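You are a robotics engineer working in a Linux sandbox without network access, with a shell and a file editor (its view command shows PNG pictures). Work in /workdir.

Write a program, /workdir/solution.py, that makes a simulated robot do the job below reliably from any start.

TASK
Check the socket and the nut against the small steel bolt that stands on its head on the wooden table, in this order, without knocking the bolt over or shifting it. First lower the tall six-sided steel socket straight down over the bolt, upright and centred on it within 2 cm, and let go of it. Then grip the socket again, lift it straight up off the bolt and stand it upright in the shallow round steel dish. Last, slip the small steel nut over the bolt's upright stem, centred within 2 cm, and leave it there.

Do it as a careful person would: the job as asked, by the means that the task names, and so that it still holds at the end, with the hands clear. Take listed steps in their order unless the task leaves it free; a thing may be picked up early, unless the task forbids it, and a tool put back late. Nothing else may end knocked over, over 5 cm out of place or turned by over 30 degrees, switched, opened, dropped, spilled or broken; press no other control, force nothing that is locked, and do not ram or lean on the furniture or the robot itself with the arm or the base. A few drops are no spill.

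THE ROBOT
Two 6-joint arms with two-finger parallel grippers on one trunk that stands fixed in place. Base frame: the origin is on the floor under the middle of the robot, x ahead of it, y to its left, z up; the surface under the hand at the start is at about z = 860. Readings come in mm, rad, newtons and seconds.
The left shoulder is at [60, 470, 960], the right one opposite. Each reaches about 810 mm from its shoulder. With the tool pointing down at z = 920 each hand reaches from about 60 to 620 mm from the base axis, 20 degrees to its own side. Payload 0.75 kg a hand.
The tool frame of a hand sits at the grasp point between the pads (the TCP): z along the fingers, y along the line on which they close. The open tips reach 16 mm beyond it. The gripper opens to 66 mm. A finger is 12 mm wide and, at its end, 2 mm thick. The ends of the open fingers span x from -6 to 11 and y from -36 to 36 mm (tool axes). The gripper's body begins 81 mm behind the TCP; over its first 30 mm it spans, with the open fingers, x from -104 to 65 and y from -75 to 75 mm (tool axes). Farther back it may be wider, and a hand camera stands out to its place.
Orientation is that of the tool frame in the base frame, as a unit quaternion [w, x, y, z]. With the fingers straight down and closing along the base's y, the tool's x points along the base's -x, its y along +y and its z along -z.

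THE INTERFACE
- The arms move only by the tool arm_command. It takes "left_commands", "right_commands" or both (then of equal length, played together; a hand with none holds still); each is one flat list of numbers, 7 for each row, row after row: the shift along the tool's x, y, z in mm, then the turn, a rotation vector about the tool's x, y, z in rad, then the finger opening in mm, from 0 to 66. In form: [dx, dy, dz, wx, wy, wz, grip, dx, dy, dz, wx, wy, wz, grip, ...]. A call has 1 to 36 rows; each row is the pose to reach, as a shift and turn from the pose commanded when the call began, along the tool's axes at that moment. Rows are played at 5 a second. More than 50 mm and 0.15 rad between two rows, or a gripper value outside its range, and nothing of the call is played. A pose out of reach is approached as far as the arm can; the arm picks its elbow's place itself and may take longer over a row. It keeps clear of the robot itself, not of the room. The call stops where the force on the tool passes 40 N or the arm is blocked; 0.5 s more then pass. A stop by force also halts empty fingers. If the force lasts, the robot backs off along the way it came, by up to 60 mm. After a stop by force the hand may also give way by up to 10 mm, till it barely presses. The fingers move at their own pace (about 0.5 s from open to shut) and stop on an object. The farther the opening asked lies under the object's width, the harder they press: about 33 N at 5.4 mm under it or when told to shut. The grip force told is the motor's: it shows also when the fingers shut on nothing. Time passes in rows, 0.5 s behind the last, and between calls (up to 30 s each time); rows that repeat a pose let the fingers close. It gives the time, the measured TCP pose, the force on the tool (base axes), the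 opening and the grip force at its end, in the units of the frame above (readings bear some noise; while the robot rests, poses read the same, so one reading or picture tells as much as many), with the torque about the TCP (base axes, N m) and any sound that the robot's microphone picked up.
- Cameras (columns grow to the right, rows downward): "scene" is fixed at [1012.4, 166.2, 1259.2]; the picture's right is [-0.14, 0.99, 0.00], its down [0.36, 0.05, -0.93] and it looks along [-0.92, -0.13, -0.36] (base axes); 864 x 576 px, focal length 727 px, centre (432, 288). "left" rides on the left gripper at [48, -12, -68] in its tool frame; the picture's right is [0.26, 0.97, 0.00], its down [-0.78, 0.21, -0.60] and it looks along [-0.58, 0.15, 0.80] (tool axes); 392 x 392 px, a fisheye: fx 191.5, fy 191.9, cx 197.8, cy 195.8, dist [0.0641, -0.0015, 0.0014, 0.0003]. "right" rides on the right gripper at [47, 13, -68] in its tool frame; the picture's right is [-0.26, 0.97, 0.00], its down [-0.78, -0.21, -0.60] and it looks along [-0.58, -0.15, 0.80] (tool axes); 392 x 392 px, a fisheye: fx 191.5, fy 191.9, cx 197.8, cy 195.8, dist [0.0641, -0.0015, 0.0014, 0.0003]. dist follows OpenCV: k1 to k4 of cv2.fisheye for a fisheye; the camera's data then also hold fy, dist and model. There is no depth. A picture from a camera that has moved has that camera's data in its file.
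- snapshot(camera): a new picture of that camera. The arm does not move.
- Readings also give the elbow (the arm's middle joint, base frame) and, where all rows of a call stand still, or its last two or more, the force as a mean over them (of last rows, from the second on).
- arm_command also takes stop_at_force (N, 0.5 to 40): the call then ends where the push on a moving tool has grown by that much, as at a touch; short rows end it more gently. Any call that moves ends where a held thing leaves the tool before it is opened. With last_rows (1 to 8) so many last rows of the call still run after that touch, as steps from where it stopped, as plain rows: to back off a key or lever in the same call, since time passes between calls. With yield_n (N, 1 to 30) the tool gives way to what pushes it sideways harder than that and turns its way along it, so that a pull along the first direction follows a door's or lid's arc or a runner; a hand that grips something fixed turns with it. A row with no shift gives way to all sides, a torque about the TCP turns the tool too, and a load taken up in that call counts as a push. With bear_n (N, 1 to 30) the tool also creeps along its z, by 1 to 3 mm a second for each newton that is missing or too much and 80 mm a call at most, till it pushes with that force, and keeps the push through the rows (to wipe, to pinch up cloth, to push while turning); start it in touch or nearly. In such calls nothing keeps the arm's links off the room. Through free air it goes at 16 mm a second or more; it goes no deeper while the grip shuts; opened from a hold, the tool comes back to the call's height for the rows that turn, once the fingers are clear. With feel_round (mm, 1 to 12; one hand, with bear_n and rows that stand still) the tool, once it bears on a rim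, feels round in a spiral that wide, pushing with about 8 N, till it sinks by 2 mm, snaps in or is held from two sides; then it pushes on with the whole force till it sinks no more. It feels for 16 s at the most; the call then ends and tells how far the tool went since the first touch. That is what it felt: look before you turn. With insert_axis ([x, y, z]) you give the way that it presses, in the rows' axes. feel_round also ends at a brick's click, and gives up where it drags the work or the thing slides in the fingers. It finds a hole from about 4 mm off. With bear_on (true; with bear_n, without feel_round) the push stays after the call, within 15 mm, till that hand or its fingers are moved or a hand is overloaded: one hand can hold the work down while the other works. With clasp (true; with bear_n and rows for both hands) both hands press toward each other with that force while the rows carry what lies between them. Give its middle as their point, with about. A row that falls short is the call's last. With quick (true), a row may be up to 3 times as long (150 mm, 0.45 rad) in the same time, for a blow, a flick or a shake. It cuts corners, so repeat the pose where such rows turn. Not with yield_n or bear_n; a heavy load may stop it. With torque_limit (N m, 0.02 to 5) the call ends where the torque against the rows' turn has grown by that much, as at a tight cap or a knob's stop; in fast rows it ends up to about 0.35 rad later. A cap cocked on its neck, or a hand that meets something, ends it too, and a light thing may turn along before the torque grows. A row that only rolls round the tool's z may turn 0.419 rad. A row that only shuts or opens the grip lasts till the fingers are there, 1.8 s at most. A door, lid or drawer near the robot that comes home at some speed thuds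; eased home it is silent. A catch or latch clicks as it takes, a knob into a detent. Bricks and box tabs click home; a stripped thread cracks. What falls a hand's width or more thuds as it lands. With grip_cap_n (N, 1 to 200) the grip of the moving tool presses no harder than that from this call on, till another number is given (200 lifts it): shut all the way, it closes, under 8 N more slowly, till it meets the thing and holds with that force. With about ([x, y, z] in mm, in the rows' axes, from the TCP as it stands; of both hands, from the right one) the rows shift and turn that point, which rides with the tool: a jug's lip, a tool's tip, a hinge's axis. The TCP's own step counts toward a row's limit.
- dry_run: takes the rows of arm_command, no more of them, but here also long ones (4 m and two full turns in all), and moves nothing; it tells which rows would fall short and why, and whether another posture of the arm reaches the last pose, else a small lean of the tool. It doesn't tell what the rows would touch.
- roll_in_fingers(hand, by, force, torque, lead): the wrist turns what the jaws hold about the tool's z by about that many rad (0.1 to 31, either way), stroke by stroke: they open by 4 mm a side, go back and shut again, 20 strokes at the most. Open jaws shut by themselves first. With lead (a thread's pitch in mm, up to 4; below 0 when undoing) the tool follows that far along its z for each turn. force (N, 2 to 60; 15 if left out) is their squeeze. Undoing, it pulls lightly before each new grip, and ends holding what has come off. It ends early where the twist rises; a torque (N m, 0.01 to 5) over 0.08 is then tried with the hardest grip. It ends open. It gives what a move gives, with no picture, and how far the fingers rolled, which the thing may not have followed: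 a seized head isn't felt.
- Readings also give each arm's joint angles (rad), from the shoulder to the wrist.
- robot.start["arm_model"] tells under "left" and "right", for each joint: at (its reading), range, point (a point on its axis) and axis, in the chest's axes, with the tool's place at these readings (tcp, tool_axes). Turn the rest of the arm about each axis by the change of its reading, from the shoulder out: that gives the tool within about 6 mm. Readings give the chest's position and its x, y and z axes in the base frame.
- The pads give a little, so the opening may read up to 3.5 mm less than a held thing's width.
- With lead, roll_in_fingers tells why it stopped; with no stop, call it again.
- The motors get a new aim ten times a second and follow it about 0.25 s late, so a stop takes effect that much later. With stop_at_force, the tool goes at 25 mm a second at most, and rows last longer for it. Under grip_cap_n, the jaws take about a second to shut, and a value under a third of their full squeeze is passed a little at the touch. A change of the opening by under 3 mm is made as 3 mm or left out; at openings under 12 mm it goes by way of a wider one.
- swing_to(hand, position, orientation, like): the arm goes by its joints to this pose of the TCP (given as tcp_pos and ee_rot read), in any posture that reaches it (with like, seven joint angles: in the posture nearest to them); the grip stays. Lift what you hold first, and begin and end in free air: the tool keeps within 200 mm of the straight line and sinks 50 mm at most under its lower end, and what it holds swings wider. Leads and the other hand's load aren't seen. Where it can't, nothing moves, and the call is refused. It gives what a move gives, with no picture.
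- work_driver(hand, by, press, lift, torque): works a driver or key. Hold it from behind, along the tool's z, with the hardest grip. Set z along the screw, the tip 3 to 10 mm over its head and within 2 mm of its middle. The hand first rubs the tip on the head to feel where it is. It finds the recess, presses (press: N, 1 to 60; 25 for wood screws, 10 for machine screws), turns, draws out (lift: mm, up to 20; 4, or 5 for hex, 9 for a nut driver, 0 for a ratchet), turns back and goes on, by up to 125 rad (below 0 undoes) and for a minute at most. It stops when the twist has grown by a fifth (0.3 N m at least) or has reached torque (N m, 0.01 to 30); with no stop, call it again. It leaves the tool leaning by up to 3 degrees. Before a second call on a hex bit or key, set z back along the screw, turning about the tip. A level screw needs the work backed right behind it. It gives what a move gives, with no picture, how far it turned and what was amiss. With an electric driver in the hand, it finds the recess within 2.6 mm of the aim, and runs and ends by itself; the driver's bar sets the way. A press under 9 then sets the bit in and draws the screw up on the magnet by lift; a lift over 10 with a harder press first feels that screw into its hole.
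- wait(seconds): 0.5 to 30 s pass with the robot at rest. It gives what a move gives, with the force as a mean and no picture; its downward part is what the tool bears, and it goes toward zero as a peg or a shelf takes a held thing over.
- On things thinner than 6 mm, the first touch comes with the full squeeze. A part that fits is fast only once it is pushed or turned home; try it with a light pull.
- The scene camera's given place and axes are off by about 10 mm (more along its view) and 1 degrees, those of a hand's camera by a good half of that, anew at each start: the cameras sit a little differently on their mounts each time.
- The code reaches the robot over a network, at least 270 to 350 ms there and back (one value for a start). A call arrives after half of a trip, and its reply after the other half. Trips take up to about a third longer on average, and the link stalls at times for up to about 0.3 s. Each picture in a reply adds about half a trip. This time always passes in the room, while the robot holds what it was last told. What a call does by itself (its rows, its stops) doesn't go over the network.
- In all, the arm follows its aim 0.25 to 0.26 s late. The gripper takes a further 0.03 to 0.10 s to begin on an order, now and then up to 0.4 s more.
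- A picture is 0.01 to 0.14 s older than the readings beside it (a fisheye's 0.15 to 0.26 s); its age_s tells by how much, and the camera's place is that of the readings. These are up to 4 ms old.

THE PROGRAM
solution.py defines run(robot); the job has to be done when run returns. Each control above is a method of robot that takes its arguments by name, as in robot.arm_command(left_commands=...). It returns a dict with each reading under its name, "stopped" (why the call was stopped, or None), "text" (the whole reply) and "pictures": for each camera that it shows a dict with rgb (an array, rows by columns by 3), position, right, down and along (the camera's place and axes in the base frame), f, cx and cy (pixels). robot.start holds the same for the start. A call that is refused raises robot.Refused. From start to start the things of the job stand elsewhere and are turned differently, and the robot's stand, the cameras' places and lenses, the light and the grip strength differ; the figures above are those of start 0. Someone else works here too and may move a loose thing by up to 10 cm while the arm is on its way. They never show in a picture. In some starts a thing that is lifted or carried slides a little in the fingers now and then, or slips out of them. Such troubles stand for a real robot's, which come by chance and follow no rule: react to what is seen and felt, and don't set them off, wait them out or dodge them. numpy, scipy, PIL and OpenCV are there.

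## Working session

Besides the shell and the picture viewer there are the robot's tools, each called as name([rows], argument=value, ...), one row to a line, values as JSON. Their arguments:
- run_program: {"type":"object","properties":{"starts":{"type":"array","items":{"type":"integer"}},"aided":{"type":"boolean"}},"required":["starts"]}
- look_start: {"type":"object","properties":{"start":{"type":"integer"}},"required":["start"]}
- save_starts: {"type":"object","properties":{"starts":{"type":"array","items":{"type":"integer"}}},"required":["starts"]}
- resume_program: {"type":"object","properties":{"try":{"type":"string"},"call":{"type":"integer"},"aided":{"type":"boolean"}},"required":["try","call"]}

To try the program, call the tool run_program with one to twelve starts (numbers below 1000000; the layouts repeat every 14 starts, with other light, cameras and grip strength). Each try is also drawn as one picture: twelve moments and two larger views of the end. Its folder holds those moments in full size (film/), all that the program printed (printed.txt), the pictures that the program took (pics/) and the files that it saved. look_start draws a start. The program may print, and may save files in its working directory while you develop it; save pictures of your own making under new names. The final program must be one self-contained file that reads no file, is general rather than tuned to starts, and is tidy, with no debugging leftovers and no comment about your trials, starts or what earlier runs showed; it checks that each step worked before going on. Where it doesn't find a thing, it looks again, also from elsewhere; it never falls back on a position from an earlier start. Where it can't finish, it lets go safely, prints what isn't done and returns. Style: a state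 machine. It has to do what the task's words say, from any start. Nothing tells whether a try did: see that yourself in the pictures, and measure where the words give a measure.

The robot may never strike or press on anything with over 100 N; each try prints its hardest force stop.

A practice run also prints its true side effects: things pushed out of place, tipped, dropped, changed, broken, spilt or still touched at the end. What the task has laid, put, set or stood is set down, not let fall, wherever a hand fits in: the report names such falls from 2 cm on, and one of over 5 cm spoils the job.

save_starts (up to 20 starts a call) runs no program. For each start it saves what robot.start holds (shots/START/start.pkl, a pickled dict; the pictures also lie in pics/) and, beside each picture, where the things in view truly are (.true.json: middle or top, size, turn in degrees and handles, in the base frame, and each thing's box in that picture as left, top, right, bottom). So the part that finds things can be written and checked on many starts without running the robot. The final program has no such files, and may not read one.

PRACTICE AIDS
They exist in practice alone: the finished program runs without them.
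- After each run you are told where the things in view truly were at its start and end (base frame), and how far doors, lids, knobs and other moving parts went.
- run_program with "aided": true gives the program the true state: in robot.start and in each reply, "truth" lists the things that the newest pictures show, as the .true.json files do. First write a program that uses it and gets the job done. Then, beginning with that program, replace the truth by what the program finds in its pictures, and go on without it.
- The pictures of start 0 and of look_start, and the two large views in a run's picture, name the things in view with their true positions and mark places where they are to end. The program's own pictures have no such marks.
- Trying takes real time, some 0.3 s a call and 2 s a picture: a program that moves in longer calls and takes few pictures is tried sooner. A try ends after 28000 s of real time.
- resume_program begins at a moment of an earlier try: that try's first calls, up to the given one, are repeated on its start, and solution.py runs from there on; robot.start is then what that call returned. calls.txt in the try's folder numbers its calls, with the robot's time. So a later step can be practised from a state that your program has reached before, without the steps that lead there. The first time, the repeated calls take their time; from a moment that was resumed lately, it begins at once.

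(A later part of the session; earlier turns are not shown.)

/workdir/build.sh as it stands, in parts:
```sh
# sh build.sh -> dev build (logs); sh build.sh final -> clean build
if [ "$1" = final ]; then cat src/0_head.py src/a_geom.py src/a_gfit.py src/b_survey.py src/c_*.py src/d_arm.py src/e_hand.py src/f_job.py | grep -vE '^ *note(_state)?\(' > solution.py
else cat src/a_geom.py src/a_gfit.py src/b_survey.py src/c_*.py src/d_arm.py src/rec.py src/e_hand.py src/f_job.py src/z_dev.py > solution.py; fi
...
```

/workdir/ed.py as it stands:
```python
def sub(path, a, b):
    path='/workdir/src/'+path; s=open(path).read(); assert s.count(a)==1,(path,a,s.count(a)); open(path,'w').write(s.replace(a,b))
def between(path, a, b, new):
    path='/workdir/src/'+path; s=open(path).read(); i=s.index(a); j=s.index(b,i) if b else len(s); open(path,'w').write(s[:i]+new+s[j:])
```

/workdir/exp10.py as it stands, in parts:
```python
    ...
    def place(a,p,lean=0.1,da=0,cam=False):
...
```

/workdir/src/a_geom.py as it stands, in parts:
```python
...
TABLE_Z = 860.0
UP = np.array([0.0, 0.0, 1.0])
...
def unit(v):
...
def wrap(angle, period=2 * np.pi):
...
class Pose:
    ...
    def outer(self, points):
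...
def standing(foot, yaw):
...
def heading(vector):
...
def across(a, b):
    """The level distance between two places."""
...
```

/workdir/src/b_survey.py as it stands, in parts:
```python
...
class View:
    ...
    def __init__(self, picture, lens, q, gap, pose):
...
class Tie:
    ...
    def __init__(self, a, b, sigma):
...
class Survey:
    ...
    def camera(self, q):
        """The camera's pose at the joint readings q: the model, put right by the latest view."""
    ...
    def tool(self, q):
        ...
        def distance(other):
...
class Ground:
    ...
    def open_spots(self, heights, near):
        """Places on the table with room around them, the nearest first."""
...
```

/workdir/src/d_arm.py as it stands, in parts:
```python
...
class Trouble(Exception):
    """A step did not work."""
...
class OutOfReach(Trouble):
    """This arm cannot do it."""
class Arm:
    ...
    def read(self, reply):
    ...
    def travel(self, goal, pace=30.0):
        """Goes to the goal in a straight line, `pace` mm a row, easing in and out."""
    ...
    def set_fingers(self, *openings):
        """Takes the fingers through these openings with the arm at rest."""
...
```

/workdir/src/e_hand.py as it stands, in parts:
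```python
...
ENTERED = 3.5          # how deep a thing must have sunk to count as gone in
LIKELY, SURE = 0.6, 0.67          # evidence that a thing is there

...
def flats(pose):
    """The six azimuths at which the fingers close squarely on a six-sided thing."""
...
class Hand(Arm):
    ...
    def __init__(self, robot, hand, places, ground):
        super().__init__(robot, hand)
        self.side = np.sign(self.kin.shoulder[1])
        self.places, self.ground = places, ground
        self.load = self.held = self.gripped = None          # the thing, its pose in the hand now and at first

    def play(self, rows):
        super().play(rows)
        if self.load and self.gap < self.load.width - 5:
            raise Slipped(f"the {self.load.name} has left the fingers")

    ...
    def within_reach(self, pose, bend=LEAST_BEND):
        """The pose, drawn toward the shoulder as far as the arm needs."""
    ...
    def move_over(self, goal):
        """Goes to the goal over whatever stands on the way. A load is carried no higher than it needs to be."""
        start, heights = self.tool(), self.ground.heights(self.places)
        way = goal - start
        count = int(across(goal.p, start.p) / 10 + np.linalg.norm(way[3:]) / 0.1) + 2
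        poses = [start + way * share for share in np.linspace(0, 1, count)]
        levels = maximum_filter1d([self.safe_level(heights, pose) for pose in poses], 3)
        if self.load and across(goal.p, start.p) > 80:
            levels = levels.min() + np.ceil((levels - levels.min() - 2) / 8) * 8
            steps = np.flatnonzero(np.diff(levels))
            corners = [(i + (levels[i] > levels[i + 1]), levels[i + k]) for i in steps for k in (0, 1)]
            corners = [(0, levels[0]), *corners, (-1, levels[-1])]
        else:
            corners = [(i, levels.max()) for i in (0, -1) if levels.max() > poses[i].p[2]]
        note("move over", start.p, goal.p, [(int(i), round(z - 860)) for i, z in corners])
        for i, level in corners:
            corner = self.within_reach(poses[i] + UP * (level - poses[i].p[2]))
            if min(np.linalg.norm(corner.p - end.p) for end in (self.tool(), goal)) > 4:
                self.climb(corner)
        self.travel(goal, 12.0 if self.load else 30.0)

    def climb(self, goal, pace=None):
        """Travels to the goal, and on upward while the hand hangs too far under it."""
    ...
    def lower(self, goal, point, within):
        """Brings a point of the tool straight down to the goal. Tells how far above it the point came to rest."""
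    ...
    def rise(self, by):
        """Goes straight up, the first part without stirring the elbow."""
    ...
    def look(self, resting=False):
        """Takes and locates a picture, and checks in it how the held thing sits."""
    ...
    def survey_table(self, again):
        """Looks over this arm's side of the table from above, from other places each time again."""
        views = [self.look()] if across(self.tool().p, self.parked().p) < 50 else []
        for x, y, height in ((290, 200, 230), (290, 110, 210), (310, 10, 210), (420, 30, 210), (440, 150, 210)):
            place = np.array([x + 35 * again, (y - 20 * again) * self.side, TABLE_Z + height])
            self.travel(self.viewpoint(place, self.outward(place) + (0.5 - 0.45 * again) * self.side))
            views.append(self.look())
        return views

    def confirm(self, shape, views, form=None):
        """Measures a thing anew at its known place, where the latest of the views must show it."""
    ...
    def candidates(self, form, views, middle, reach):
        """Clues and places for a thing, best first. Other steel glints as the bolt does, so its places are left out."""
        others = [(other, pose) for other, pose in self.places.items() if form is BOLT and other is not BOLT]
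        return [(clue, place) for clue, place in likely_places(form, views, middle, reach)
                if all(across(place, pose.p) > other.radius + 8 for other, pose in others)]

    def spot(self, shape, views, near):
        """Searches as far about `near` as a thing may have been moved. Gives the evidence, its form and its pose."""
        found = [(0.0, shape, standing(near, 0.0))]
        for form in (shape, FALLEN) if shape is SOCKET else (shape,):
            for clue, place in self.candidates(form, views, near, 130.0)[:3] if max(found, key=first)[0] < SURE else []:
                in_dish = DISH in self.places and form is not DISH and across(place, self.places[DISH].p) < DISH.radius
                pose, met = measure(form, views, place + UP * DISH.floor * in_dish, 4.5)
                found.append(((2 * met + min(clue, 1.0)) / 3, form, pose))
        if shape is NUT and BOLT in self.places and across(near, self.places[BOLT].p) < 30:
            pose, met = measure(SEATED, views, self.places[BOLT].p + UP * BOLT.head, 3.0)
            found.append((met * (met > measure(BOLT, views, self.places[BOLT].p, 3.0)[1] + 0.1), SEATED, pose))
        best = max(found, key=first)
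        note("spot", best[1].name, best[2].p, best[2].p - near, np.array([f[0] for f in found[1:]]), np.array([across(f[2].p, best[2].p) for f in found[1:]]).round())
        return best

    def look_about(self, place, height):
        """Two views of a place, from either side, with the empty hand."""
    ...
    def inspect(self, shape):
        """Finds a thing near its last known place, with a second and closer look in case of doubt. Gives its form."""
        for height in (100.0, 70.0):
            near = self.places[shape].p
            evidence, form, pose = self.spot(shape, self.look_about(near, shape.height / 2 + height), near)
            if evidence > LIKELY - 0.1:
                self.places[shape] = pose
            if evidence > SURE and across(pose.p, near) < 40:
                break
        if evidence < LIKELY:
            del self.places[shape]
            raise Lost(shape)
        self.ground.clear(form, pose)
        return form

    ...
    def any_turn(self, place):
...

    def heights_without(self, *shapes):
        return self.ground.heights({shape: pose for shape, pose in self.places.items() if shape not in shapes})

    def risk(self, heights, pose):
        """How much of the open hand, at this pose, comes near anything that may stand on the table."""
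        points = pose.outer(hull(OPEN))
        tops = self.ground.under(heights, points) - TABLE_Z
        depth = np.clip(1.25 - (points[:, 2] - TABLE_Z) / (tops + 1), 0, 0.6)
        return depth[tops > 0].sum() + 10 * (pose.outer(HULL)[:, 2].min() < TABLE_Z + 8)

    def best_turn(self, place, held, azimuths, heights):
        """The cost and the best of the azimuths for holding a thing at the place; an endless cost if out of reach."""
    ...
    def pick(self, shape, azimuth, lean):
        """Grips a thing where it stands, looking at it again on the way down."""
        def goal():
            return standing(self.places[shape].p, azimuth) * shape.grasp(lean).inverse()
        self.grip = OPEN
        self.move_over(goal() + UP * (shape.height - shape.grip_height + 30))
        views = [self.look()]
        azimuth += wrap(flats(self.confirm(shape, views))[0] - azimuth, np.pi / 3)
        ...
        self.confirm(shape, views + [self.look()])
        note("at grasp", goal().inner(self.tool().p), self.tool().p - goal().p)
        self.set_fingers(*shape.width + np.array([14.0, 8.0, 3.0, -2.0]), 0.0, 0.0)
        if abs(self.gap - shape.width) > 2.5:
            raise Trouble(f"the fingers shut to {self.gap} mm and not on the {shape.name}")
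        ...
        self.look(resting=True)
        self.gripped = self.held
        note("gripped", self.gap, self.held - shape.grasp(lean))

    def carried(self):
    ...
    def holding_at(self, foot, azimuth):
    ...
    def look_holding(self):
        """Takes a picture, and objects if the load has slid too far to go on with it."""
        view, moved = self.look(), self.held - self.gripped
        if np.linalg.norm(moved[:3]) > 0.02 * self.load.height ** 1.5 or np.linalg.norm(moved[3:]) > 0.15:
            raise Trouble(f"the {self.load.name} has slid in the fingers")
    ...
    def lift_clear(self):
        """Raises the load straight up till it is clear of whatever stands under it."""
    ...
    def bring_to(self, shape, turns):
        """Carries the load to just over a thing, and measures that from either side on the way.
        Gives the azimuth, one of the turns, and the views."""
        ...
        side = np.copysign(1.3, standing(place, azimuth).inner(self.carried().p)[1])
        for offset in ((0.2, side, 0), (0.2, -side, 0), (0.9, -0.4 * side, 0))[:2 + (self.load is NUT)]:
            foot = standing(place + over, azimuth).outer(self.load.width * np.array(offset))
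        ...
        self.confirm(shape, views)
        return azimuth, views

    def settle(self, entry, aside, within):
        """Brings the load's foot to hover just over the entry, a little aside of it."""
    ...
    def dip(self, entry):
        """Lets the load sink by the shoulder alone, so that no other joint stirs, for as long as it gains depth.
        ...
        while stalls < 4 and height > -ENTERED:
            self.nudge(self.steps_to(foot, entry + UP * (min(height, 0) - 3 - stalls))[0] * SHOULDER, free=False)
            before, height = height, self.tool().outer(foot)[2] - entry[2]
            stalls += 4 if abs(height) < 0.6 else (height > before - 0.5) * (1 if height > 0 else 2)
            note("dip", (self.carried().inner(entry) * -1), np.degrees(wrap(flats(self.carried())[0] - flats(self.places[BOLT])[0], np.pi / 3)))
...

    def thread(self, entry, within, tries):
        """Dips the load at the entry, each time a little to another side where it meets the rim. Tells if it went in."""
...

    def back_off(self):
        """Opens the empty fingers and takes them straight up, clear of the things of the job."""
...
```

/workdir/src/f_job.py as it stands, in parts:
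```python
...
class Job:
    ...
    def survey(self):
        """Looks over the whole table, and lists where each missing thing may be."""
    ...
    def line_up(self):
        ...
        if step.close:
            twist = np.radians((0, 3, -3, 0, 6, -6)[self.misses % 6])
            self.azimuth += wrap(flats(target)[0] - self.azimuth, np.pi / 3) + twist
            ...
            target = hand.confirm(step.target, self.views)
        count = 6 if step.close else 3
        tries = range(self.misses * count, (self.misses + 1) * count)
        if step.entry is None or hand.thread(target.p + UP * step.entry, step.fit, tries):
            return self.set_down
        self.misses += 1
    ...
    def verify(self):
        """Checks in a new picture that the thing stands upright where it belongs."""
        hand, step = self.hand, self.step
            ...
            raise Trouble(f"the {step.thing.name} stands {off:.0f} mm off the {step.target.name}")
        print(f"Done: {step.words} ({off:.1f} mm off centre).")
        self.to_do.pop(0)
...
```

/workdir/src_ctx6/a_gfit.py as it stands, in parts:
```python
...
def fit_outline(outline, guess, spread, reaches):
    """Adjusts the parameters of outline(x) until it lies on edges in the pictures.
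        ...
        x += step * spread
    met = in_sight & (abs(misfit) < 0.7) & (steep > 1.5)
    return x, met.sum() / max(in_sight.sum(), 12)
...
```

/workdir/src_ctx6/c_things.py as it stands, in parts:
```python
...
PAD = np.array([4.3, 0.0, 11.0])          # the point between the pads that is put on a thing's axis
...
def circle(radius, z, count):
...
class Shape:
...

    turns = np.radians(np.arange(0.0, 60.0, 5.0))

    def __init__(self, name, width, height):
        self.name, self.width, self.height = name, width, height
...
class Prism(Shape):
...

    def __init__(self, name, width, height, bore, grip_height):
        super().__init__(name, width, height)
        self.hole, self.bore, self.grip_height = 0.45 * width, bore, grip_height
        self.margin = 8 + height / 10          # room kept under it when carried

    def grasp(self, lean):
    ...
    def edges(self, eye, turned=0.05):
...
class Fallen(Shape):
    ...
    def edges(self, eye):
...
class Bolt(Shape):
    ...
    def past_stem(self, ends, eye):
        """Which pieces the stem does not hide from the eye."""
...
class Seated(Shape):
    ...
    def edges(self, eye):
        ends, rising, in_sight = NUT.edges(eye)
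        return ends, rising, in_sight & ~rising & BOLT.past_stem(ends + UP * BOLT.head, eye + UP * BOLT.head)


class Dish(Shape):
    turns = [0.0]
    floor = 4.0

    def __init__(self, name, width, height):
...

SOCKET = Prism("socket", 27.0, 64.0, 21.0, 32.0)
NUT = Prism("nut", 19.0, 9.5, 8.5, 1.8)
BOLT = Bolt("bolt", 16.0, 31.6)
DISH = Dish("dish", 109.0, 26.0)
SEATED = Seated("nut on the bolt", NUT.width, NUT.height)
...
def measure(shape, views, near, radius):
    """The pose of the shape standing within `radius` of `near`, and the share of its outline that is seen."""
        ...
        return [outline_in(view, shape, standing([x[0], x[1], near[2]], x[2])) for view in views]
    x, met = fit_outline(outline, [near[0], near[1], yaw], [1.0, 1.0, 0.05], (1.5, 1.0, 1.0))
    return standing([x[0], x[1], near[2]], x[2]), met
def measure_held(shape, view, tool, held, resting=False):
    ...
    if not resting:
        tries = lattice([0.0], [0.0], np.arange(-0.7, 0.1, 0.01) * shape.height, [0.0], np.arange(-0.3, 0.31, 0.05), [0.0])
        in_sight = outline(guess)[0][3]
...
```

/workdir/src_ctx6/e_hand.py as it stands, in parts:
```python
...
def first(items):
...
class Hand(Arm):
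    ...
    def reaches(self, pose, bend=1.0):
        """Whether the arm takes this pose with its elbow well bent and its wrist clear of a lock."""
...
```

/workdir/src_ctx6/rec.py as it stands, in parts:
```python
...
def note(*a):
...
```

```bash
cd /workdir && cat src/a_geom.py src/b_survey.py
```

```text
from itertools import product

import cv2
import numpy as np
from scipy.ndimage import maximum_filter1d
from scipy.spatial.transform import Rotation

TABLE_Z = 860.0
UP = np.array([0.0, 0.0, 1.0])
JOINTS = [0, 1, 3, 4, 5, 6]          # the six real ones among the seven joint readings


# ---------------------------------------------------------------- geometry

def first(items):
    return items[0]


def turn(vector):
    return Rotation.from_rotvec(vector).as_matrix()


def turn_vector(matrix):
    return Rotation.from_matrix(matrix).as_rotvec()


def unit(v):
    return v / np.linalg.norm(v, axis=-1, keepdims=True)


def wrap(angle, period=2 * np.pi):
    return (angle + period / 2) % period - period / 2


class Pose:
    """A frame: its origin p and the matrix R whose columns are its axes."""

    def __init__(self, p, R):
        self.p, self.R = np.array(p, float), np.array(R, float)

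    @staticmethod
    def from_axes(p, axes):
        return Pose(p, Rotation.from_matrix(np.array(axes, float).T).as_matrix())

    def __mul__(self, other):
        return Pose(self.p + self.R @ other.p, self.R @ other.R)

    def __sub__(self, other):
        """Shift and turn, along the outer axes, that take `other` to this pose."""
        return np.r_[self.p - other.p, turn_vector(self.R @ other.R.T)]

    def __add__(self, step):
        step = np.asarray(step, float)
        return Pose(self.p + step[:3], turn(step[3:]) @ self.R if len(step) > 3 else self.R)

    def inverse(self):
        return Pose(-self.R.T @ self.p, self.R.T)

    def outer(self, points):
        return points @ self.R.T + self.p

    def inner(self, points):
        return (points - self.p) @ self.R


def pointing(azimuth, lean):
    """The tool's axes with the fingers down, leaning by `lean` toward the azimuth, and closing across it."""
    return turn(UP * azimuth) @ turn([0.0, np.pi - lean, 0.0])


def standing(foot, yaw):
    return Pose(foot, turn(UP * yaw))


def heading(vector):
    return np.arctan2(vector[1], vector[0])


def across(a, b):
    """The level distance between two places."""
    return np.linalg.norm((a - b)[..., :2], axis=-1)


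class Kinematics:
    """The chain of one arm, as the robot describes it, standing at `base`."""

    def __init__(self, start, hand):
        model = start["arm_model"][hand]
        chest = Pose.from_axes(np.round(start["chest position"]), start["chest axes"])
        self.at = np.array(model["at"])[JOINTS]
        self.limits = np.array(model["range"])[JOINTS]
        self.points = chest.outer(np.array(model["point"])[JOINTS])
        self.axes = unit(np.array(model["axis"])[JOINTS] @ chest.R.T)
        self.tool = chest * Pose.from_axes(model["tcp"], model["tool_axes"])
        self.base, self.shoulder = standing(np.zeros(3), 0.0), self.points[1]
        self.wrist = self.tool.inner(self.points[4])
        self.length = np.linalg.norm(self.points[2] - self.points[[1, 4]], axis=1).sum()

    def chain(self, q):
        """The tool's pose and the joints' axes and points at the angles q."""
        link, axes, points = self.base, [], []
        for axis, point, R in zip(self.axes, self.points, turn(self.axes * (q - self.at)[:, None])):
            axes.append(link.R @ axis)
            points.append(link.outer(point))
            link = link * Pose(point - R @ point, R)
        return link * self.tool, np.array(axes), np.array(points)

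    def pose(self, q):
        return self.chain(q)[0]

    def jacobian(self, q, point=np.zeros(3)):
        """How a point of the tool shifts and turns with each joint."""
        tool, axes, points = self.chain(q)
        return np.vstack([np.cross(axes, tool.outer(point) - points).T, axes.T])

    def solve(self, goal, q, forward=None):
        """Joint angles near q that bring the tool to the goal; None where it is out of reach."""
        forward, q = forward or self.pose, np.array(q, float)
        if np.linalg.norm(goal.outer(self.wrist) - self.base.outer(self.shoulder)) > self.length:
            return None
        for _ in range(60):
            miss = goal - forward(q)
            if np.abs(miss[:3]).max() < 0.01 and np.abs(miss[3:]).max() < 2e-5:
                return q
            step = np.linalg.lstsq(self.jacobian(q), miss, rcond=None)[0]
            q = np.clip(q + step * min(1.0, 0.3 / np.abs(step).max()), *self.limits.T)
        return None

    def fuse(self, tool, q, turn_noise):
        """The joint angles that agree best with their coarse readings q and the read tool pose."""
        weight = np.r_[[10.0] * 3, [1 / turn_noise] * 3]
        A = np.vstack([self.jacobian(q) * weight[:, None], np.eye(6) / 0.0008])
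        return q + np.linalg.lstsq(A, np.r_[(tool - self.pose(q)) * weight, np.zeros(6)], rcond=None)[0]


class Lens:
    """The fisheye of a hand camera."""

    def __init__(self, picture):
        self.f = np.array([picture["f"], picture["fy"]])
        self.centre = np.array([picture["cx"], picture["cy"]]) - 0.5
        self.k = np.array(picture["dist"])
        rows, columns = np.shape(picture["rgb"])[:2]
        self.pixels = np.dstack(np.meshgrid(np.arange(columns), np.arange(rows))).astype(float)
        self.all_rays = self.rays(self.pixels).astype(np.float32)

    def stretch(self, angle):
        a = angle * angle
        return 1 + a * (self.k[0] + a * (self.k[1] + a * (self.k[2] + a * self.k[3])))

    def project(self, points):
        r = np.hypot(points[..., 0], points[..., 1]) + 1e-9
        angle = np.arctan2(r, points[..., 2])
        return points[..., :2] * (angle * self.stretch(angle) / r)[..., None] * self.f + self.centre

    def rays(self, pixels):
        m = (pixels - self.centre) / self.f
        r = np.linalg.norm(m, axis=-1, keepdims=True) + 1e-9
        angle = r
        for _ in range(10):
            angle = r / self.stretch(angle)
        return np.concatenate([m * np.sin(angle) / r, np.cos(angle)], -1)


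def blur(image, sigma):
    return cv2.GaussianBlur(image, (0, 0), sigma)


def sample(image, pixels, how=cv2.INTER_LINEAR):
    """The image at these places (an array of rows by columns by 2)."""
    return cv2.remap(image, pixels.astype(np.float32), None, how)


def picture_pose(picture):
    return Pose.from_axes(picture["position"], [picture["right"], picture["down"], picture["along"]])


# ---------------------------------------------------------------- where the hand truly is

# The outline of a fingertip as the hand camera sees it, in the tool's axes, y counted from the pad.
FINGER = np.array([[18.4, 17.0, -25.0], [9.9, -0.1, 16.0], [0.2, -0.6, 15.0], [-13.6, 3.1, -25.0]])
LIKENESS = 0.15          # of the grain in two views that lie rightly on each other


class View:
    """A picture of a hand camera, with the camera's pose over the table."""

    def __init__(self, picture, lens, q, gap, pose):
        self.lens, self.q, self.gap, self.pose = lens, q, gap, pose
        rgb = np.asarray(picture["rgb"], np.float32)
        self.image, self.grey = blur(rgb, 0.6), np.log(rgb.mean(2) + 8)
        self.free = np.pad(lens.all_rays[4:-4, 4:-4, 2] > 0.5, 4).astype(np.uint8)      # where the room is in sight
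        self.wood, self.located = self.free, False

    def project(self, points):
        return self.lens.project(self.pose.inner(points))

    def cast(self, rays, z=TABLE_Z):
        """Where rays of the camera meet the level z."""
        rays = rays @ self.pose.R.T
        return self.pose.p + rays * ((z - self.pose.p[2]) / np.minimum(rays[..., 2:], -1e-3))

    def footprint(self):
        """A frame on the table, in the middle of what is in sight."""
        return standing(self.cast(unit(np.array([0.0, -0.3, 1.0]))), heading(self.pose.R[:, 0]))

    def height(self):
        return self.pose.p[2] - TABLE_Z

    def shows(self, pixels):
        """Which of these places lie inside the picture and clear of the fingers."""
        return sample(self.free, pixels.reshape(1, -1, 2), cv2.INTER_NEAREST).reshape(pixels.shape[:-1]) > 0

    def cover(self, mask, points, margin):
        """Clears in the mask what the hull of these points hides."""
        if (self.pose.inner(points)[:, 2] > 0).all():
            hull = cv2.convexHull(self.project(points).round().astype(np.int32))
            cv2.fillConvexPoly(mask, hull, 0)
            cv2.polylines(mask, [hull], True, 0, 2 * margin + 1)

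    def hide_fingers(self, mount):
        front, tip, heel, back = FINGER + [0, self.gap / 2, 0]
        corners = [[45, front[1] + 70, -40], front + [10, 8, -10], front, tip, heel, back, back + [-50, -2, -45]]
        line = pieces(corners, 6, 0.0).reshape(-1, 3)
        for side in (1, -1):
            outline = self.lens.project(mount.inner(line * [1, side, 1]))
            beyond = self.lens.centre + [[side * 400, 400], [side * 400, 0]]
            outline = np.vstack([outline, beyond]).round().astype(np.int32)
            cv2.fillPoly(self.free, [outline], 0)
            cv2.polylines(self.free, [outline], True, 0, 5)

    def find_wood(self):
        """Marks the pixels that show the bare table: those of its prevailing colour."""
        colour = blur(np.log(self.image + 8), 0.8)
        traits = [colour.mean(2), colour[..., 0] - colour[..., 2],
                  colour[..., 1] - (colour[..., 0] + colour[..., 2]) / 2]
        slope = self.lens.all_rays @ self.pose.R[2]
        usable = (self.free > 0) & (slope < -0.3)
        warm = usable & (traits[1] > 0.15) & (traits[0] > np.log(45))
        if warm.sum() < 500:
            self.wood = np.zeros_like(self.free)
            return
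        light, warmth, green = [t - np.median(t[warm]) for t in traits]
        wood = usable & (abs(warmth) < 0.18) & (abs(green) < 0.06) & (light > -0.6) & (light < 0.5)
        wood = cv2.morphologyEx(wood.astype(np.uint8), cv2.MORPH_CLOSE, np.ones((5, 5), np.uint8))
        self.wood = cv2.erode(wood, np.ones((7, 7), np.uint8))


def grain(image, mask, sigma):
    """The fine pattern of an image inside a mask, without its shading and with even contrast."""
    def mean(values, s):
        return blur(values * mask, s) / (blur(mask, s) + 1e-3)
    mask = mask.astype(np.float32)
    image = image - (image * mask).sum() / (mask.sum() + 1e-6)
    pattern = mean(image, sigma) - mean(image, 3 * sigma)
    return pattern / np.sqrt(mean(pattern * pattern, 6 * sigma) + 1e-5) * mask


def match_grain(view, other, poses, reach):
    """The strength of the best match between the grain of two views, and the pose of the first that gives it:
    one of these poses, shifted by up to `reach`."""
    cell = max(view.height(), other.height()) / 150
    steps, n = (np.arange(256) - 128) * cell, min(int(reach / cell), 40)
    plane = (view.footprint().p + other.footprint().p) / 2 + np.dstack(np.meshgrid(steps, steps) + (np.zeros((256, 256)),))

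    def spectra(v, pose):
        where = v.lens.project(pose.inner(plane))
        mask = sample(v.wood, where, cv2.INTER_NEAREST).astype(np.float32)
        pattern = grain(sample(v.grey, where), mask, 1.2)
        whitened = np.gradient(pattern, axis=0)
        return np.fft.rfft2([pattern, whitened / (whitened.std() + 1e-6) * pattern.std(), mask])
    fixed, matches = spectra(other, other.pose), []
    for pose in poses:
        plain, fine, area = np.roll(np.fft.irfft2(fixed * spectra(view, pose).conj()), n, (1, 2))[:, :2 * n + 1, :2 * n + 1]
        score = (plain + fine) / 2 / (area + 1000)
        row, column = np.unravel_index(score.argmax(), score.shape)
        matches.append((score.max(), pose + [(column - n) * cell, (row - n) * cell, 0]))
    return max(matches, key=first)


class Tie:
    """Spots of the table's grain that two views share."""

    PATCH = 20

    def __init__(self, a, b, sigma):
        self.a, self.b = a, b = (a, b) if a.height() > b.height() else (b, a)
        where = b.project(a.cast(a.lens.all_rays))
        mask = a.wood & sample(b.wood, where, cv2.INTER_NEAREST)
        first = grain(a.grey, mask, sigma)
        second = grain(sample(b.grey, where, cv2.INTER_CUBIC), mask, sigma)
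        mask = cv2.erode(mask, np.ones((5, 5), np.uint8)).astype(np.float32)
        n = self.PATCH
        rows, columns = mask.shape[0] // n, mask.shape[1] // n

        def total(values):
            return (values * mask)[:rows * n, :columns * n].reshape(rows, n, columns, n).sum((1, 3)).ravel()
        g, h = np.gradient(first)[::-1], np.gradient(second)[::-1]
        area = total(1.0)
        likeness = total(first * second) / np.sqrt(total(first ** 2) * total(second ** 2) + 1e-6)
        H = np.array([[total(g[i] * h[j] + g[j] * h[i]) / 2 for j in (0, 1)] for i in (0, 1)]).transpose(2, 0, 1)
        pull = np.array([total((g[i] + h[i]) / 2 * (first - second)) for i in (0, 1)]).T
        noise = total((first - second) ** 2) / (area + 1) + 0.02
        middle = np.array([total(a.lens.pixels[..., i]) for i in (0, 1)]).T / (area[:, None] + 1e-6)
        self.overlap = int((area > n * n / 2).sum())
        keep = (area > n * n / 2) & (likeness > 0.4)
        strength, directions = np.linalg.eigh(H[keep])
        strength = np.maximum(strength, 1e-3)
        shift = np.clip(np.einsum("nij,ni->nj", directions, pull[keep]) / strength, -3 * sigma, 3 * sigma)
        spread = np.sqrt(noise[keep, None] * 10 * sigma ** 2 / strength + 0.05 ** 2)
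        middle = middle[keep]
        self.ray_a = a.lens.rays(middle)
        self.ray_b = unit(b.pose.inner(a.cast(a.lens.rays(middle + np.einsum("nij,nj->ni", directions, shift)))))
        per_ray = np.stack([a.lens.project(self.ray_a + 1e-4 * e) - a.lens.project(self.ray_a - 1e-4 * e)
                            for e in np.eye(3)], -1) / 2e-4
        self.weight = (directions / spread[:, None, :]).transpose(0, 2, 1) @ per_ray

    def equations(self):
        """The spots' misfits, weighted against outliers, and their change with both poses."""
        spots = self.b.cast(self.ray_b)
        from_a, from_b = spots - self.a.pose.p, spots - self.b.pose.p
        G = self.weight @ self.a.pose.R.T / np.linalg.norm(from_a, axis=1)[:, None, None]
        misfit = np.einsum("nij,nj->ni", G, from_a)
        G = G - misfit[:, :, None] * (from_a / (from_a ** 2).sum(1, keepdims=True))[:, None]
        onto = G.copy()
        onto[:, :, 2] -= np.einsum("nij,nj->ni", G, from_b) / from_b[:, 2:]
        J = np.concatenate([-G, np.cross(G, from_a[:, None]), onto, -np.cross(onto, from_b[:, None])], -1)
        size = (misfit ** 2).sum(1)
        trust = 1 / np.sqrt(1 + size / max(4.0, 2 * np.median(size)))
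        return (misfit * trust[:, None]).ravel(), (J * trust[:, None, None]).reshape(-1, 12)


class Survey:
    """Locates one hand's camera over the table from the wood's grain, picture by picture,
    and learns from that how the arm's true pose differs from its readings."""

    # joint offsets (6), give of the joints under their load (3), shift and turn of the camera's mount (6)
    SPREAD = np.r_[[0.025] * 6, [0.006] * 3, [5.0] * 3, [0.008] * 3]
    SCATTER = np.r_[[0.4] * 3, [0.0015] * 3]

    def __init__(self, kinematics, picture):
        self.kin, self.lens = kinematics, Lens(picture)
        self.given_mount = kinematics.tool.inverse() * picture_pose(picture)
        self.errors, self.expected = np.zeros(len(self.SPREAD)), np.zeros(len(self.SPREAD))
        self.spread = self.SPREAD.copy()
        self.views, self.ties = [], []
        self.anchor = None          # the view whose place on the table is kept, so that the frame does not drift
        self.seen_mount = None          # the camera's pose in the tool's axes, as the fingertips show it

    def mount(self):
        return self.given_mount + self.errors[9:]

    def loads(self, q):
        """How far the hand stands out from each bending joint: a measure of that joint's load."""
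        tool, axes, points = self.kin.chain(q)
        loads = np.zeros((6, 3))
        for column, (joint, lever) in enumerate(((1, 500.0), (2, 400.0), (4, 100.0))):
            loads[joint, column] = np.cross(tool.outer(-80 * UP) - points[joint], -UP) @ axes[joint] / lever
        return loads

    def true_angles(self, q):
        return q + self.errors[:6] + self.loads(q) @ self.errors[6:9]

    def modelled(self, q):
        return self.kin.pose(self.true_angles(q)) * self.mount()

    def camera(self, q):
        """The camera's pose at the joint readings q: the model, put right by the latest view."""
        if not self.views:
            return self.modelled(q)
        latest = self.views[-1]
        return self.modelled(q) + (latest.pose - self.modelled(latest.q))

    def tool(self, q):
        return self.camera(q) * (self.seen_mount or self.mount()).inverse()

    def find_fingers(self, view):
        """Works out how the camera sits on the hand from the outline of the open fingers."""
        corners = FINGER + [0, view.gap / 2, 0]
        wire = np.concatenate([pieces(corners[:2], 6, 0.05), pieces(corners[1:3], 2, 0.2),
                               pieces(corners[2:], 5, 0.05)])
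        wire = np.concatenate([wire[:, ::-1], wire * [1, -1, 1]])
        shifts = lattice(*[np.arange(-18.0, 19.0, 2.0)] * 3)
        ends = self.lens.project(self.given_mount.inner(wire - shifts[:, None, None]))
        score = np.clip(edge_score(blur(np.log(view.image + 8), 1.9), ends, True), -0.05, 0.08).mean(1)

        def outline(x):
            return [(view.image, self.lens.project((self.given_mount + x).inner(wire)), True, np.ones(len(wire), bool))]
        x, met = fit_outline(outline, np.r_[shifts[score.argmax()], 0, 0, 0], [6.0] * 3 + [0.006] * 3, (5, 4, 3, 2, 2))
        if met > 0.85:
            self.seen_mount = self.given_mount + x
            self.expected[9:], self.spread[9:] = x, [0.7] * 3 + [0.003] * 3

    def adjust(self, ties, rounds):
        """Least squares over all camera poses and the arm's errors."""
        n = 6 * len(self.views)
        slots = {id(view): np.arange(6) + 6 * i for i, view in enumerate(self.views)}
        own = np.arange(len(self.errors)) + n
        for _ in range(rounds):
            H, g = np.zeros((own[-1] + 1,) * 2), np.zeros(own[-1] + 1)

            def add(misfit, J, slot):
                H[np.ix_(slot, slot)] += J.T @ J
                g[slot] += J.T @ misfit
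            add((self.errors - self.expected) / self.spread, np.diag(1 / self.spread), own)
            for view in self.views:
                q = self.true_angles(view.q)
                tool, J = self.kin.pose(q), self.kin.jacobian(q, self.mount().p)
                J = np.hstack([np.eye(6), -J, -J @ self.loads(view.q), -np.kron(np.eye(2), tool.R)])
                add((view.pose - tool * self.mount()) / self.SCATTER, J / self.SCATTER[:, None],
                    np.r_[slots[id(view)], own])
            for tie in ties:
                add(*tie.equations(), np.r_[slots[id(tie.a)], slots[id(tie.b)]])
            step = -np.linalg.solve(H, g)
            self.errors += step[n:]
            for view in self.views:
                view.pose = view.pose + step[slots[id(view)]]

    def shift(self, by):
        """Moves the arm and all its views over the table."""
        self.kin.base = by * self.kin.base
        for view in self.views:
            view.pose = by * view.pose

    def join(self, other):
        """Takes over the frame of the other arm's survey, from two views that show the same grain."""
        pairs = sorted(product(self.views, other.views), key=lambda pair: across(*[v.footprint().p for v in pair]))
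        for own, theirs in pairs[:3]:
            self.anchor, other.anchor, pivot = own, theirs, own.footprint()
            tries = [pivot * standing(np.zeros(3), yaw) * pivot.inverse() * own.pose for yaw in np.arange(-0.14, 0.14, 0.007)]
            strength, pose = match_grain(own, theirs, tries, 70.0)
            note("join", strength, (pose * own.pose.inverse() * pivot) - pivot)
            if strength > 1.5 * LIKENESS:
                return self.shift(pose * own.pose.inverse())

    def partners(self, view):
        """Up to four earlier views near this one, from different places."""
        def distance(other):
            return np.linalg.norm(other.pose.p - view.pose.p) / min(other.height(), view.height())
        chosen = []
        for other in sorted(self.views, key=distance):
            if all(np.linalg.norm(other.pose.p - c.pose.p) > 0.25 * c.height() for c in chosen):
                chosen.append(other)
        return chosen[:4]

    def add(self, picture, q, gap, bodies=()):
        """Takes in a picture made at rest and locates it; `bodies` are the hulls of things known to be there."""
        view = View(picture, self.lens, q, gap, self.camera(q))
        if self.seen_mount is None and gap > 45:
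            self.find_fingers(view)
        if self.seen_mount is not None:
            view.hide_fingers(self.seen_mount)
        view.find_wood()
        for body in bodies:
            view.cover(view.wood, body, 4)
        partners = self.partners(view)
        self.views.append(view)
        if not partners:
            return view
        before, fixed = (self.errors.copy(), [v.pose for v in self.views]), self.anchor and self.anchor.footprint()
        tries = [view.pose + UP * view.height() * lift for lift in (0, -0.02, 0.02, -0.04, 0.04)]
        strength, pose = match_grain(view, partners[0], tries, 20.0)
        if strength > LIKENESS:
            view.pose = pose
        for sigma, count in ((2.0, 1), (1.5, 2), (1.1, 4), (1.1, 4)):
            ties = [Tie(view, other, sigma) for other in partners[:count]]
            overlap = sum(tie.overlap for tie in ties)
            ties = [tie for tie in ties if len(tie.ray_a) >= 8]
            self.adjust(self.ties + ties, 2)
        view.located = sum(len(tie.ray_a) for tie in ties) >= max(12, 0.4 * overlap)
        if view.located:
            self.ties += ties
        else:
            self.errors = before[0]
            for v, pose in zip(self.views, before[1]):
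                v.pose = pose
        if fixed:
            self.shift(fixed * self.anchor.footprint().inverse())
        return view


class Ground:
    """How high the clutter on the table may stand: space is empty where the table was seen through it.
    A view shows the table where its grain is that of another view."""

    CORNER, FINE, CELL = np.array([100.0, -500.0]), 1.25, 10.0
    SIZE = (700, 1000)

    def __init__(self):
        xs, ys = [start + np.arange(0.0, size, self.FINE) for start, size in zip(self.CORNER, self.SIZE)]
        self.table = lattice(xs, ys, [TABLE_Z]).reshape(len(xs), len(ys), 3)
        levels = TABLE_Z + np.arange(0.0, 200.0, self.CELL)
        self.points = lattice(xs[::8], ys[::8], levels).reshape(-1, len(levels), 3)
        self.empty = np.zeros(self.points.shape[:2], bool)
        self.patterns = {}          # for each camera: where it was, the grain that it saw and the grain's power

    def add(self, view):
        earlier, where = self.patterns.setdefault(view.lens, []), view.project(self.table)
        wood = sample(view.wood, where, cv2.INTER_NEAREST)
        pattern, bare = grain(sample(view.grey, where), wood, 1.0), np.zeros_like(wood)
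        power = blur(pattern ** 2, 5) + 0.15
        for eye, other, other_power in earlier:
            if np.linalg.norm(eye - view.pose.p) > 35:
                alike = (blur(pattern * other, 5) > 0.5 * np.sqrt(power * other_power)).astype(np.uint8)
                alike = cv2.morphologyEx(alike, cv2.MORPH_OPEN, np.ones((13, 13), np.uint8))
                self.carve(eye, alike)
                bare |= alike
        self.carve(view.pose.p, bare)
        earlier.append((view.pose.p, pattern, power))
        del earlier[6:-3]

    def carve(self, eye, bare):
        rays = self.points - eye
        spots = eye[:2] + rays[..., :2] * (TABLE_Z - eye[2]) / np.minimum(rays[..., 2:], -1e-3)
        self.empty |= sample(bare, (spots - self.CORNER)[..., ::-1] / self.FINE, cv2.INTER_NEAREST) > 0

    def clear(self, shape, pose):
        """Notes that nothing but this thing of the job stands there."""
        self.empty[across(self.points[:, 0], pose.p) < shape.radius + 25] = True

    def heights(self, places):
        """The height of each cell, a cell wider than seen, with these things of the job at their places."""
        heights = np.cumprod(~self.empty, axis=1).sum(1) * self.CELL
        cells = self.points[:, 0]
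        if self.empty[:, 0].any():
            edge = np.percentile(cells[self.empty[:, 0], 0], 1)
            heights[cells[:, 0] < edge + self.CELL] = 0.0
        for shape, pose in places.items():
            near = across(cells, pose.p) < shape.radius + self.CELL
            heights[near] = np.maximum(heights[near], pose.p[2] - TABLE_Z + shape.height)
        return cv2.dilate(heights.reshape(int(self.SIZE[0] / self.CELL), -1), np.ones((3, 3), np.uint8))

    def open_spots(self, heights, near):
        """Places on the table with room around them, the nearest first."""
        table = self.empty[:, 0].reshape(heights.shape) & (heights == 0)
        room = cv2.distanceTransform(table.astype(np.uint8), cv2.DIST_L2, 5)[::2, ::2].ravel() * self.CELL
        spots = self.points[:, 0].reshape(*heights.shape, 3)[::2, ::2].reshape(-1, 3)
        return spots[np.argsort(across(spots, near) + 10 * np.maximum(40 - room, 0))]

    def under(self, heights, points):
        """The level of whatever stands under each point."""
        cell = np.round((points[..., :2] - self.CORNER) / self.CELL).astype(int)
        cell = np.clip(cell, 0, np.array(heights.shape) - 1)
        return TABLE_Z + heights[cell[..., 0], cell[..., 1]]
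```

```bash
cd /workdir && rm -rf src_ctx7 && cp -r src src_ctx7 && cat > e1.py <<'EOF'
from ed import *
# things
sub('c_things.py','''    def __init__(self, name, width, height, bore, grip_height):
        super().__init__(name, width, height)
        self.hole, self.bore, self.grip_height = 0.45 * width, bore, grip_height
        self.margin = 8 + height / 10          # room kept under it when carried
''','''    def __init__(self, name, width, height, bore, grip_height, leeway):
        super().__init__(name, width, height)
        self.hole, self.bore, self.grip_height = 0.45 * width, bore, grip_height
        self.leeway = leeway          # how far it may slide in the fingers before it is taken anew
        self.margin = 8 + height / 10          # room kept under it when carried
''')
sub('c_things.py','27.0, 64.0, 21.0, 32.0)','27.0, 64.0, 21.0, 12.0, 18.0)')
sub('c_things.py','19.0, 9.5, 8.5, 1.8)','19.0, 9.5, 8.5, 1.8, 0.6)')
sub('c_things.py','''    turns = np.radians(np.arange(0.0, 60.0, 5.0))
''','''    turns = np.radians(np.arange(0.0, 60.0, 5.0))
    slack = 1.0          # how far, in pixels, an edge in a picture may lie from the outline
''')
sub('c_things.py','''    turns = [0.0]
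    floor = 4.0
''','''    turns, slack, floor = [0.0], 2.2, 4.0
''')
sub('c_things.py','[1.0, 1.0, 0.05], (1.5, 1.0, 1.0))','[1.0, 1.0, 0.05], (1.5 * shape.slack, shape.slack, shape.slack))')
sub('a_gfit.py','(abs(misfit) < 0.7) & (steep > 1.5)','(abs(misfit) < 0.7 * reaches[-1]) & (steep > 1.5)')
sub('b_survey.py','''        if met > 0.85:''','''        if met > 0.9:''')
sub('c_things.py','np.arange(-0.7, 0.1, 0.01)','np.arange(-0.85, 0.1, 0.01)')
sub('c_things.py','''        ends, rising, in_sight = NUT.edges(eye)
        return ends, rising, in_sight & ~rising & BOLT.past_stem(ends + UP * BOLT.head, eye + UP * BOLT.head)
''','''        ends, rising, in_sight = NUT.edges(eye)
        in_sight &= ~rising & BOLT.past_stem(ends + UP * BOLT.head, eye + UP * BOLT.head)
        ends = np.concatenate([ends[in_sight], circle(BOLT.tip / 2, BOLT.height - BOLT.head, 6)])
        return ends, np.zeros(len(ends), bool), np.ones(len(ends), bool)
''')
EOF
grep -n "met > 0.85" src/b_survey.py; cat vw.py t_views.py t_yaws.py; ls runs | tail -30; ls /tmp/views_* 2>/dev/null
```

```text
215:        if met > 0.85:
from surveys import *
def views(d):
    V=pickle.load(open(f'/tmp/views_{d}.pkl','rb'))
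    for e in V: e['v']=unpack2(e['view']); e['v'].free=np.pad(e['v'].free[4:-4,4:-4],4)
    return V
note=lambda *a:0
"""python t_views.py runs/NNN_startS -> /tmp/views_NNN_startS.pkl: every located view with tag, truth and places"""
from replay import *
def pack(v): return dict(image=v.image.round().astype(np.uint8),free=v.free,wood=v.wood,cam=(v.pose.p,v.pose.R),gap=v.gap,lens=v.lens.__dict__|{'pixels':0,'all_rays':0},located=v.located)
for d in sys.argv[1:]:
    os.chdir('/workdir'); G=program(d+'/solution.py'); out=[]
    look=G['Hand'].look
    def hook(self,*a,**k):
        v=look(self,*a,**k); r=self.robot
        out.append(dict(i=len(r.log)-1,hand=self.hand,tag=r.tag,view=pack(v),truth=dict(r.known),places={s.name:(p.p.copy(),p.R) for s,p in self.places.items()},
            tool=(self.tool().p,self.tool().R),load=self.load and self.load.name,held=self.load and (self.held.p,self.held.R))); return v
    G['Hand'].look=hook; G['print']=lambda *a,**k:0
    r=Replay(d); os.chdir('/tmp')
    try: G['Job'](G['Recorder'](r)).run()
    except End: pass
    pickle.dump(out,open('/tmp/views_%s.pkl'%d[5:],'wb')); print(d,len(out))
import pickle,sys,numpy as np
N={'socket':'deep plug socket','nut':'nut','bolt':'bolt'}
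for d in sys.argv[1:]:
    V=pickle.load(open(f'/tmp/views_{d}.pkl','rb'))
    for n,tn in N.items():
        out=[];last=None
        for k,e in enumerate(V):
            if n in e['places'] and tn in e['truth']:
                R=e['places'][n][1]; y=np.degrees(np.arctan2(R[1,0],R[0,0]))
                if y!=last and y!=0:
                    t=e['truth'][tn]; ty=[t[q] for q in('yaw','turn','turned') if q in t][0]
                    out.append('%d%s:%.0f'%(k,V[k-1]['tag'][0],(y-ty+30)%60-30))
                last=y
        print(d,n,' '.join(out[:60]))
020_start1
020_start10
020_start9
021_start1
021_start10
021_start9
022_start1
022_start10
022_start9
023_start1
023_start2
024_start0
024_start11
024_start12
024_start13
024_start3
024_start4
024_start5
024_start6
025_start12
025_start13
025_start2
025_start3
025_start5
025_start6
025_start7
025_start8
026_start13
027_start2
028_start13
/tmp/views_023_start1.pkl
/tmp/views_023_start2.pkl
/tmp/views_025_start2.pkl
/tmp/views_025_start3.pkl
/tmp/views_025_start6.pkl
```

```bash
cd /workdir && python - <<'EOF'
s=open('e1.py').read()
s=s.replace('''sub('c_things.py','[1.0, 1.0, 0.05], (1.5, 1.0, 1.0))','[1.0, 1.0, 0.05], (1.5 * shape.slack, shape.slack, shape.slack))')
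sub('a_gfit.py','(abs(misfit) < 0.7) & (steep > 1.5)','(abs(misfit) < 0.7 * reaches[-1]) & (steep > 1.5)')
sub('b_survey.py',\'\'\'        if met > 0.85:\'\'\',\'\'\'        if met > 0.9:\'\'\')
''','''sub('c_things.py','[1.0, 1.0, 0.05], (1.5, 1.0, 1.0))','[1.0, 1.0, 0.05], (1.5, 1.0, 1.0), shape.slack)')
sub('a_gfit.py','(abs(misfit) < 0.7) & (steep > 1.5)','(abs(misfit) < 0.7 * slack) & (steep > 1.5)')
sub('a_gfit.py','def fit_outline(outline, guess, spread, reaches):','def fit_outline(outline, guess, spread, reaches, slack=1.0):')
sub('a_gfit.py','    for reach in reaches:','    for reach in slack * np.array(reaches):')
''')
s=s.replace("slack = 1.0          # how far, in pixels, an edge in a picture may lie from the outline","slack = 1.0          # how loosely the edges in a picture may follow the outline")
open('e1.py','w').write(s)
EOF
python e1.py && cat > e2.py <<'EOF'
from ed import *
H='e_hand.py'
sub(H,'''        self.load = self.held = self.gripped = None          # the thing, its pose in the hand now and at first
''','''        self.load = self.held = self.gripped = None          # the thing, its pose in the hand now and at first
        self.sights = {}          # for each thing, the views in which it was last found
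        self.contacts = []          # the heights at which the load met the rim of its target
''')
sub(H,'self.gap < self.load.width - 5:','self.gap < self.load.width - 4:')
sub(H,'''                self.climb(corner)
        self.travel(goal''','''                risen = corner.p[2] - self.tool().p[2]
                self.climb(corner)
                if self.load and risen > 10:
                    self.look_holding()
        self.travel(goal''')
sub(H,'''        """Clues and places for a thing, best first. Other steel glints as the bolt does, so its places are left out."""
        others = [(other, pose) for other, pose in self.places.items() if form is BOLT and other is not BOLT]
''','''        """Clues and places for a thing, best first, but for the places of other things that could pass for it."""
        others = [(other, self.places[other]) for other in LOOKALIKES.get(form, ()) if other in self.places]
''')
sub(H,'other.radius + 8 for','other.radius + 6 for')
sub(H,'''LIKELY, SURE =''','''LOOKALIKES = {BOLT: (SOCKET, NUT, DISH), NUT: (BOLT,)}
LIKELY, SURE =''')
between(H,'        if shape is NUT and BOLT in self.places','        best = max(found','''        if shape is NUT and BOLT in self.places and across(near, self.places[BOLT].p) < 30:
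            pose, met = measure(SEATED, views, self.places[BOLT].p + UP * BOLT.head, 3.0)
            bare = measure(BOLT, views, self.places[BOLT].p, 3.0)[1]
            note("seated", met, bare)
            found.append(((2 * met + 1) / 3 * (met > bare), SEATED, pose))
''')
sub(H,'''            evidence, form, pose = self.spot(shape, self.look_about(near, shape.height / 2 + height), near)
''','''            self.sights[shape] = self.look_about(near, shape.height / 2 + height)
            evidence, form, pose = self.spot(shape, self.sights[shape], near)
''')
between(H,'    def heights_without','    def risk','''    def heights_without(self, *shapes):
        """The heights of what stands on the table, but for these things and what shares its place with them."""
        spots = [self.places[shape].p for shape in shapes]
        return self.ground.heights({shape: pose for shape, pose in self.places.items()
                                    if min(across(pose.p, spot) for spot in spots) > 8})

''')
between(H,'        views = [self.look()]\n        azimuth +=','        note("at grasp"','''        views = self.sights[shape] + [self.look()]
        for height in (0.5 * shape.height + 12, 12.0)[shape is NUT:]:
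            azimuth += wrap(flats(self.confirm(shape, views))[0] - azimuth, np.pi / 3)
            self.travel(goal() + UP * height, 8.0)
            views.append(self.look())
        self.confirm(shape, views)
        self.lower(goal().outer(PAD), PAD, 1.0)
        self.confirm(shape, views + [self.look()])
''')
sub(H,'''np.array([14.0, 8.0, 3.0, -2.0]), 0.0, 0.0)
        if abs(self.gap - shape.width) > 2.5:''','''np.array([14.0, 8.0, 3.0, -2.0, -6.5, -6.5]))
        if not -2.1 < self.gap - shape.width < 0.9:''')
sub(H,'''        self.gripped = self.held
        note("gripped"''','''        self.gripped, self.contacts = self.held, []
        note("gripped"''')
sub(H,'> 0.02 * self.load.height ** 1.5 or','> self.load.leeway or')
between(H,'        for offset in ((0.2, side, 0)','        return azimuth, views','''        for offset in ((0.2, side, 0), (0.2, -side, 0), (0.9, -0.4 * side, 0))[:3 if self.load is NUT else 1]:
            foot = standing(place + over, azimuth).outer(self.load.width * np.array(offset))
            self.move_over(self.within_reach(self.holding_at(foot, azimuth)))
            views.append(self.look_holding())
        views = views if self.load is NUT else self.sights[shape] + views
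        self.confirm(shape, views)
''')
sub(H,'and measures that from either side on the way.','and measures that from beside it on the way.')
sub(H,'(min(height, 0) - 3 - stalls)','(min(height, 0) - 2.3 - stalls)')
sub(H,'4 if abs(height) < 0.6 else','4 if -1.3 < height < 0.6 else')
between(H,'    def thread(self','    def back_off','''    def gauge(self, error):
        """Puts right the held pose by the error that touch has shown in its height. The camera is sure of
        the direction in which the load lies, so the error is one of distance."""
        ray = self.survey.camera(self.q).p - self.carried().p
        if 0.3 < abs(error) < 1.5:
            shift = self.tool().R.T @ ray * -error / ray[2]
            self.held, self.gripped = self.held + shift, self.gripped + shift
            note("gauge", error, shift)

    def thread(self, entry, within, tries):
        """Dips the load at the entry, each time a little to another side where it meets the rim. Tells if it went in."""
        for _ in range(tries):
            count = len(self.contacts)
            self.settle(entry, within * np.sqrt(count % 8) * np.array([np.cos(2.4 * count), np.sin(2.4 * count), 0.0]), within)
            self.contacts.append(self.dip(entry))
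            if self.contacts[-1] <= -ENTERED:
                return True
            if count == 1 and self.load is NUT:
                self.gauge(min(self.contacts) + 0.15)
        return False

    def release(self):
        shape = self.load
        self.places[shape] = self.carried()
        self.load = None
        self.set_fingers(*shape.width + np.array([-3.0, 0.0, 3.0, 6.5, 12.0, 20.0, 20.0]))
        self.rise(50)

    def floor_under(self, place):
        in_dish = DISH in self.places and across(place, self.places[DISH].p) < DISH.radius
        return TABLE_Z + DISH.floor * in_dish

    def put_aside(self):
        """Lets go of the load: where it is if it stands already, else on an open patch of the table nearby."""
        self.look()
        self.gripped = self.held
        if self.carried().p[2] > self.floor_under(self.carried().p) + 2.5:
            self.lift_clear()
            spot, azimuth = self.open_spot()
            self.move_over(self.holding_at(spot + UP * self.load.margin, azimuth))
            self.lower(spot, self.held.p, 0.5)
        self.release()

    def open_spot(self):
        """A place with room for the load, a little nearer to the shoulder, and the azimuth to hold it at."""
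        heights, load, options = self.ground.heights(self.places), self.carried(), []
        near = load.p + 60 * unit((self.kin.shoulder - load.p) * [1, 1, 0])
        for rank, spot in enumerate(self.ground.open_spots(heights, near)[:40]):
            if not options or rank / 20 < min(options, key=first)[0]:
                cost, azimuth = self.best_turn(spot, self.held, [heading(load.R[:, 0]), *self.any_turn(spot)], heights)
                options.append((cost + rank / 20, spot, azimuth))
        cost, spot, azimuth = min(options, key=first)
        if cost == np.inf:
            raise OutOfReach(f"the {self.hand} hand finds no place for the {self.load.name}")
        return spot, azimuth

''')
sub(H,'''                in_dish = DISH in self.places and form is not DISH and across(place, self.places[DISH].p) < DISH.radius
                pose, met = measure(form, views, place + UP * DISH.floor * in_dish, 4.5)
''','''                pose, met = measure(form, views, np.r_[place[:2], TABLE_Z if form is DISH else self.floor_under(place)], 4.5)
''')
J='f_job.py'
sub(J,'(0, 3, -3, 0, 6, -6)[self.misses % 6]','(0, 2, -2)[self.misses % 3]')
sub(J,'''        count = 6 if step.close else 3
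        tries = range(self.misses * count, (self.misses + 1) * count)
        if step.entry is None or hand.thread(target.p + UP * step.entry, step.fit, tries):
''','''        if step.entry is None or hand.thread(target.p + UP * step.entry, step.fit, 6 if step.close else 3):
''')
between(J,'        """Checks in a new picture that','        print(f"Done','''        """Checks in new pictures that the thing stands upright where it belongs."""
        hand, step = self.hand, self.step
        form = hand.inspect(step.thing)
        off = across(self.places[step.thing].p, self.places[step.target].p)
        if form is not (SEATED if step.thing is NUT else step.thing) or off > (35 if step.target is DISH else 8):
            raise Trouble(f"the {form.name} is {off:.0f} mm off the {step.target.name}")
''')
EOF
python e2.py && sh build.sh
```

```text
(no output)
```

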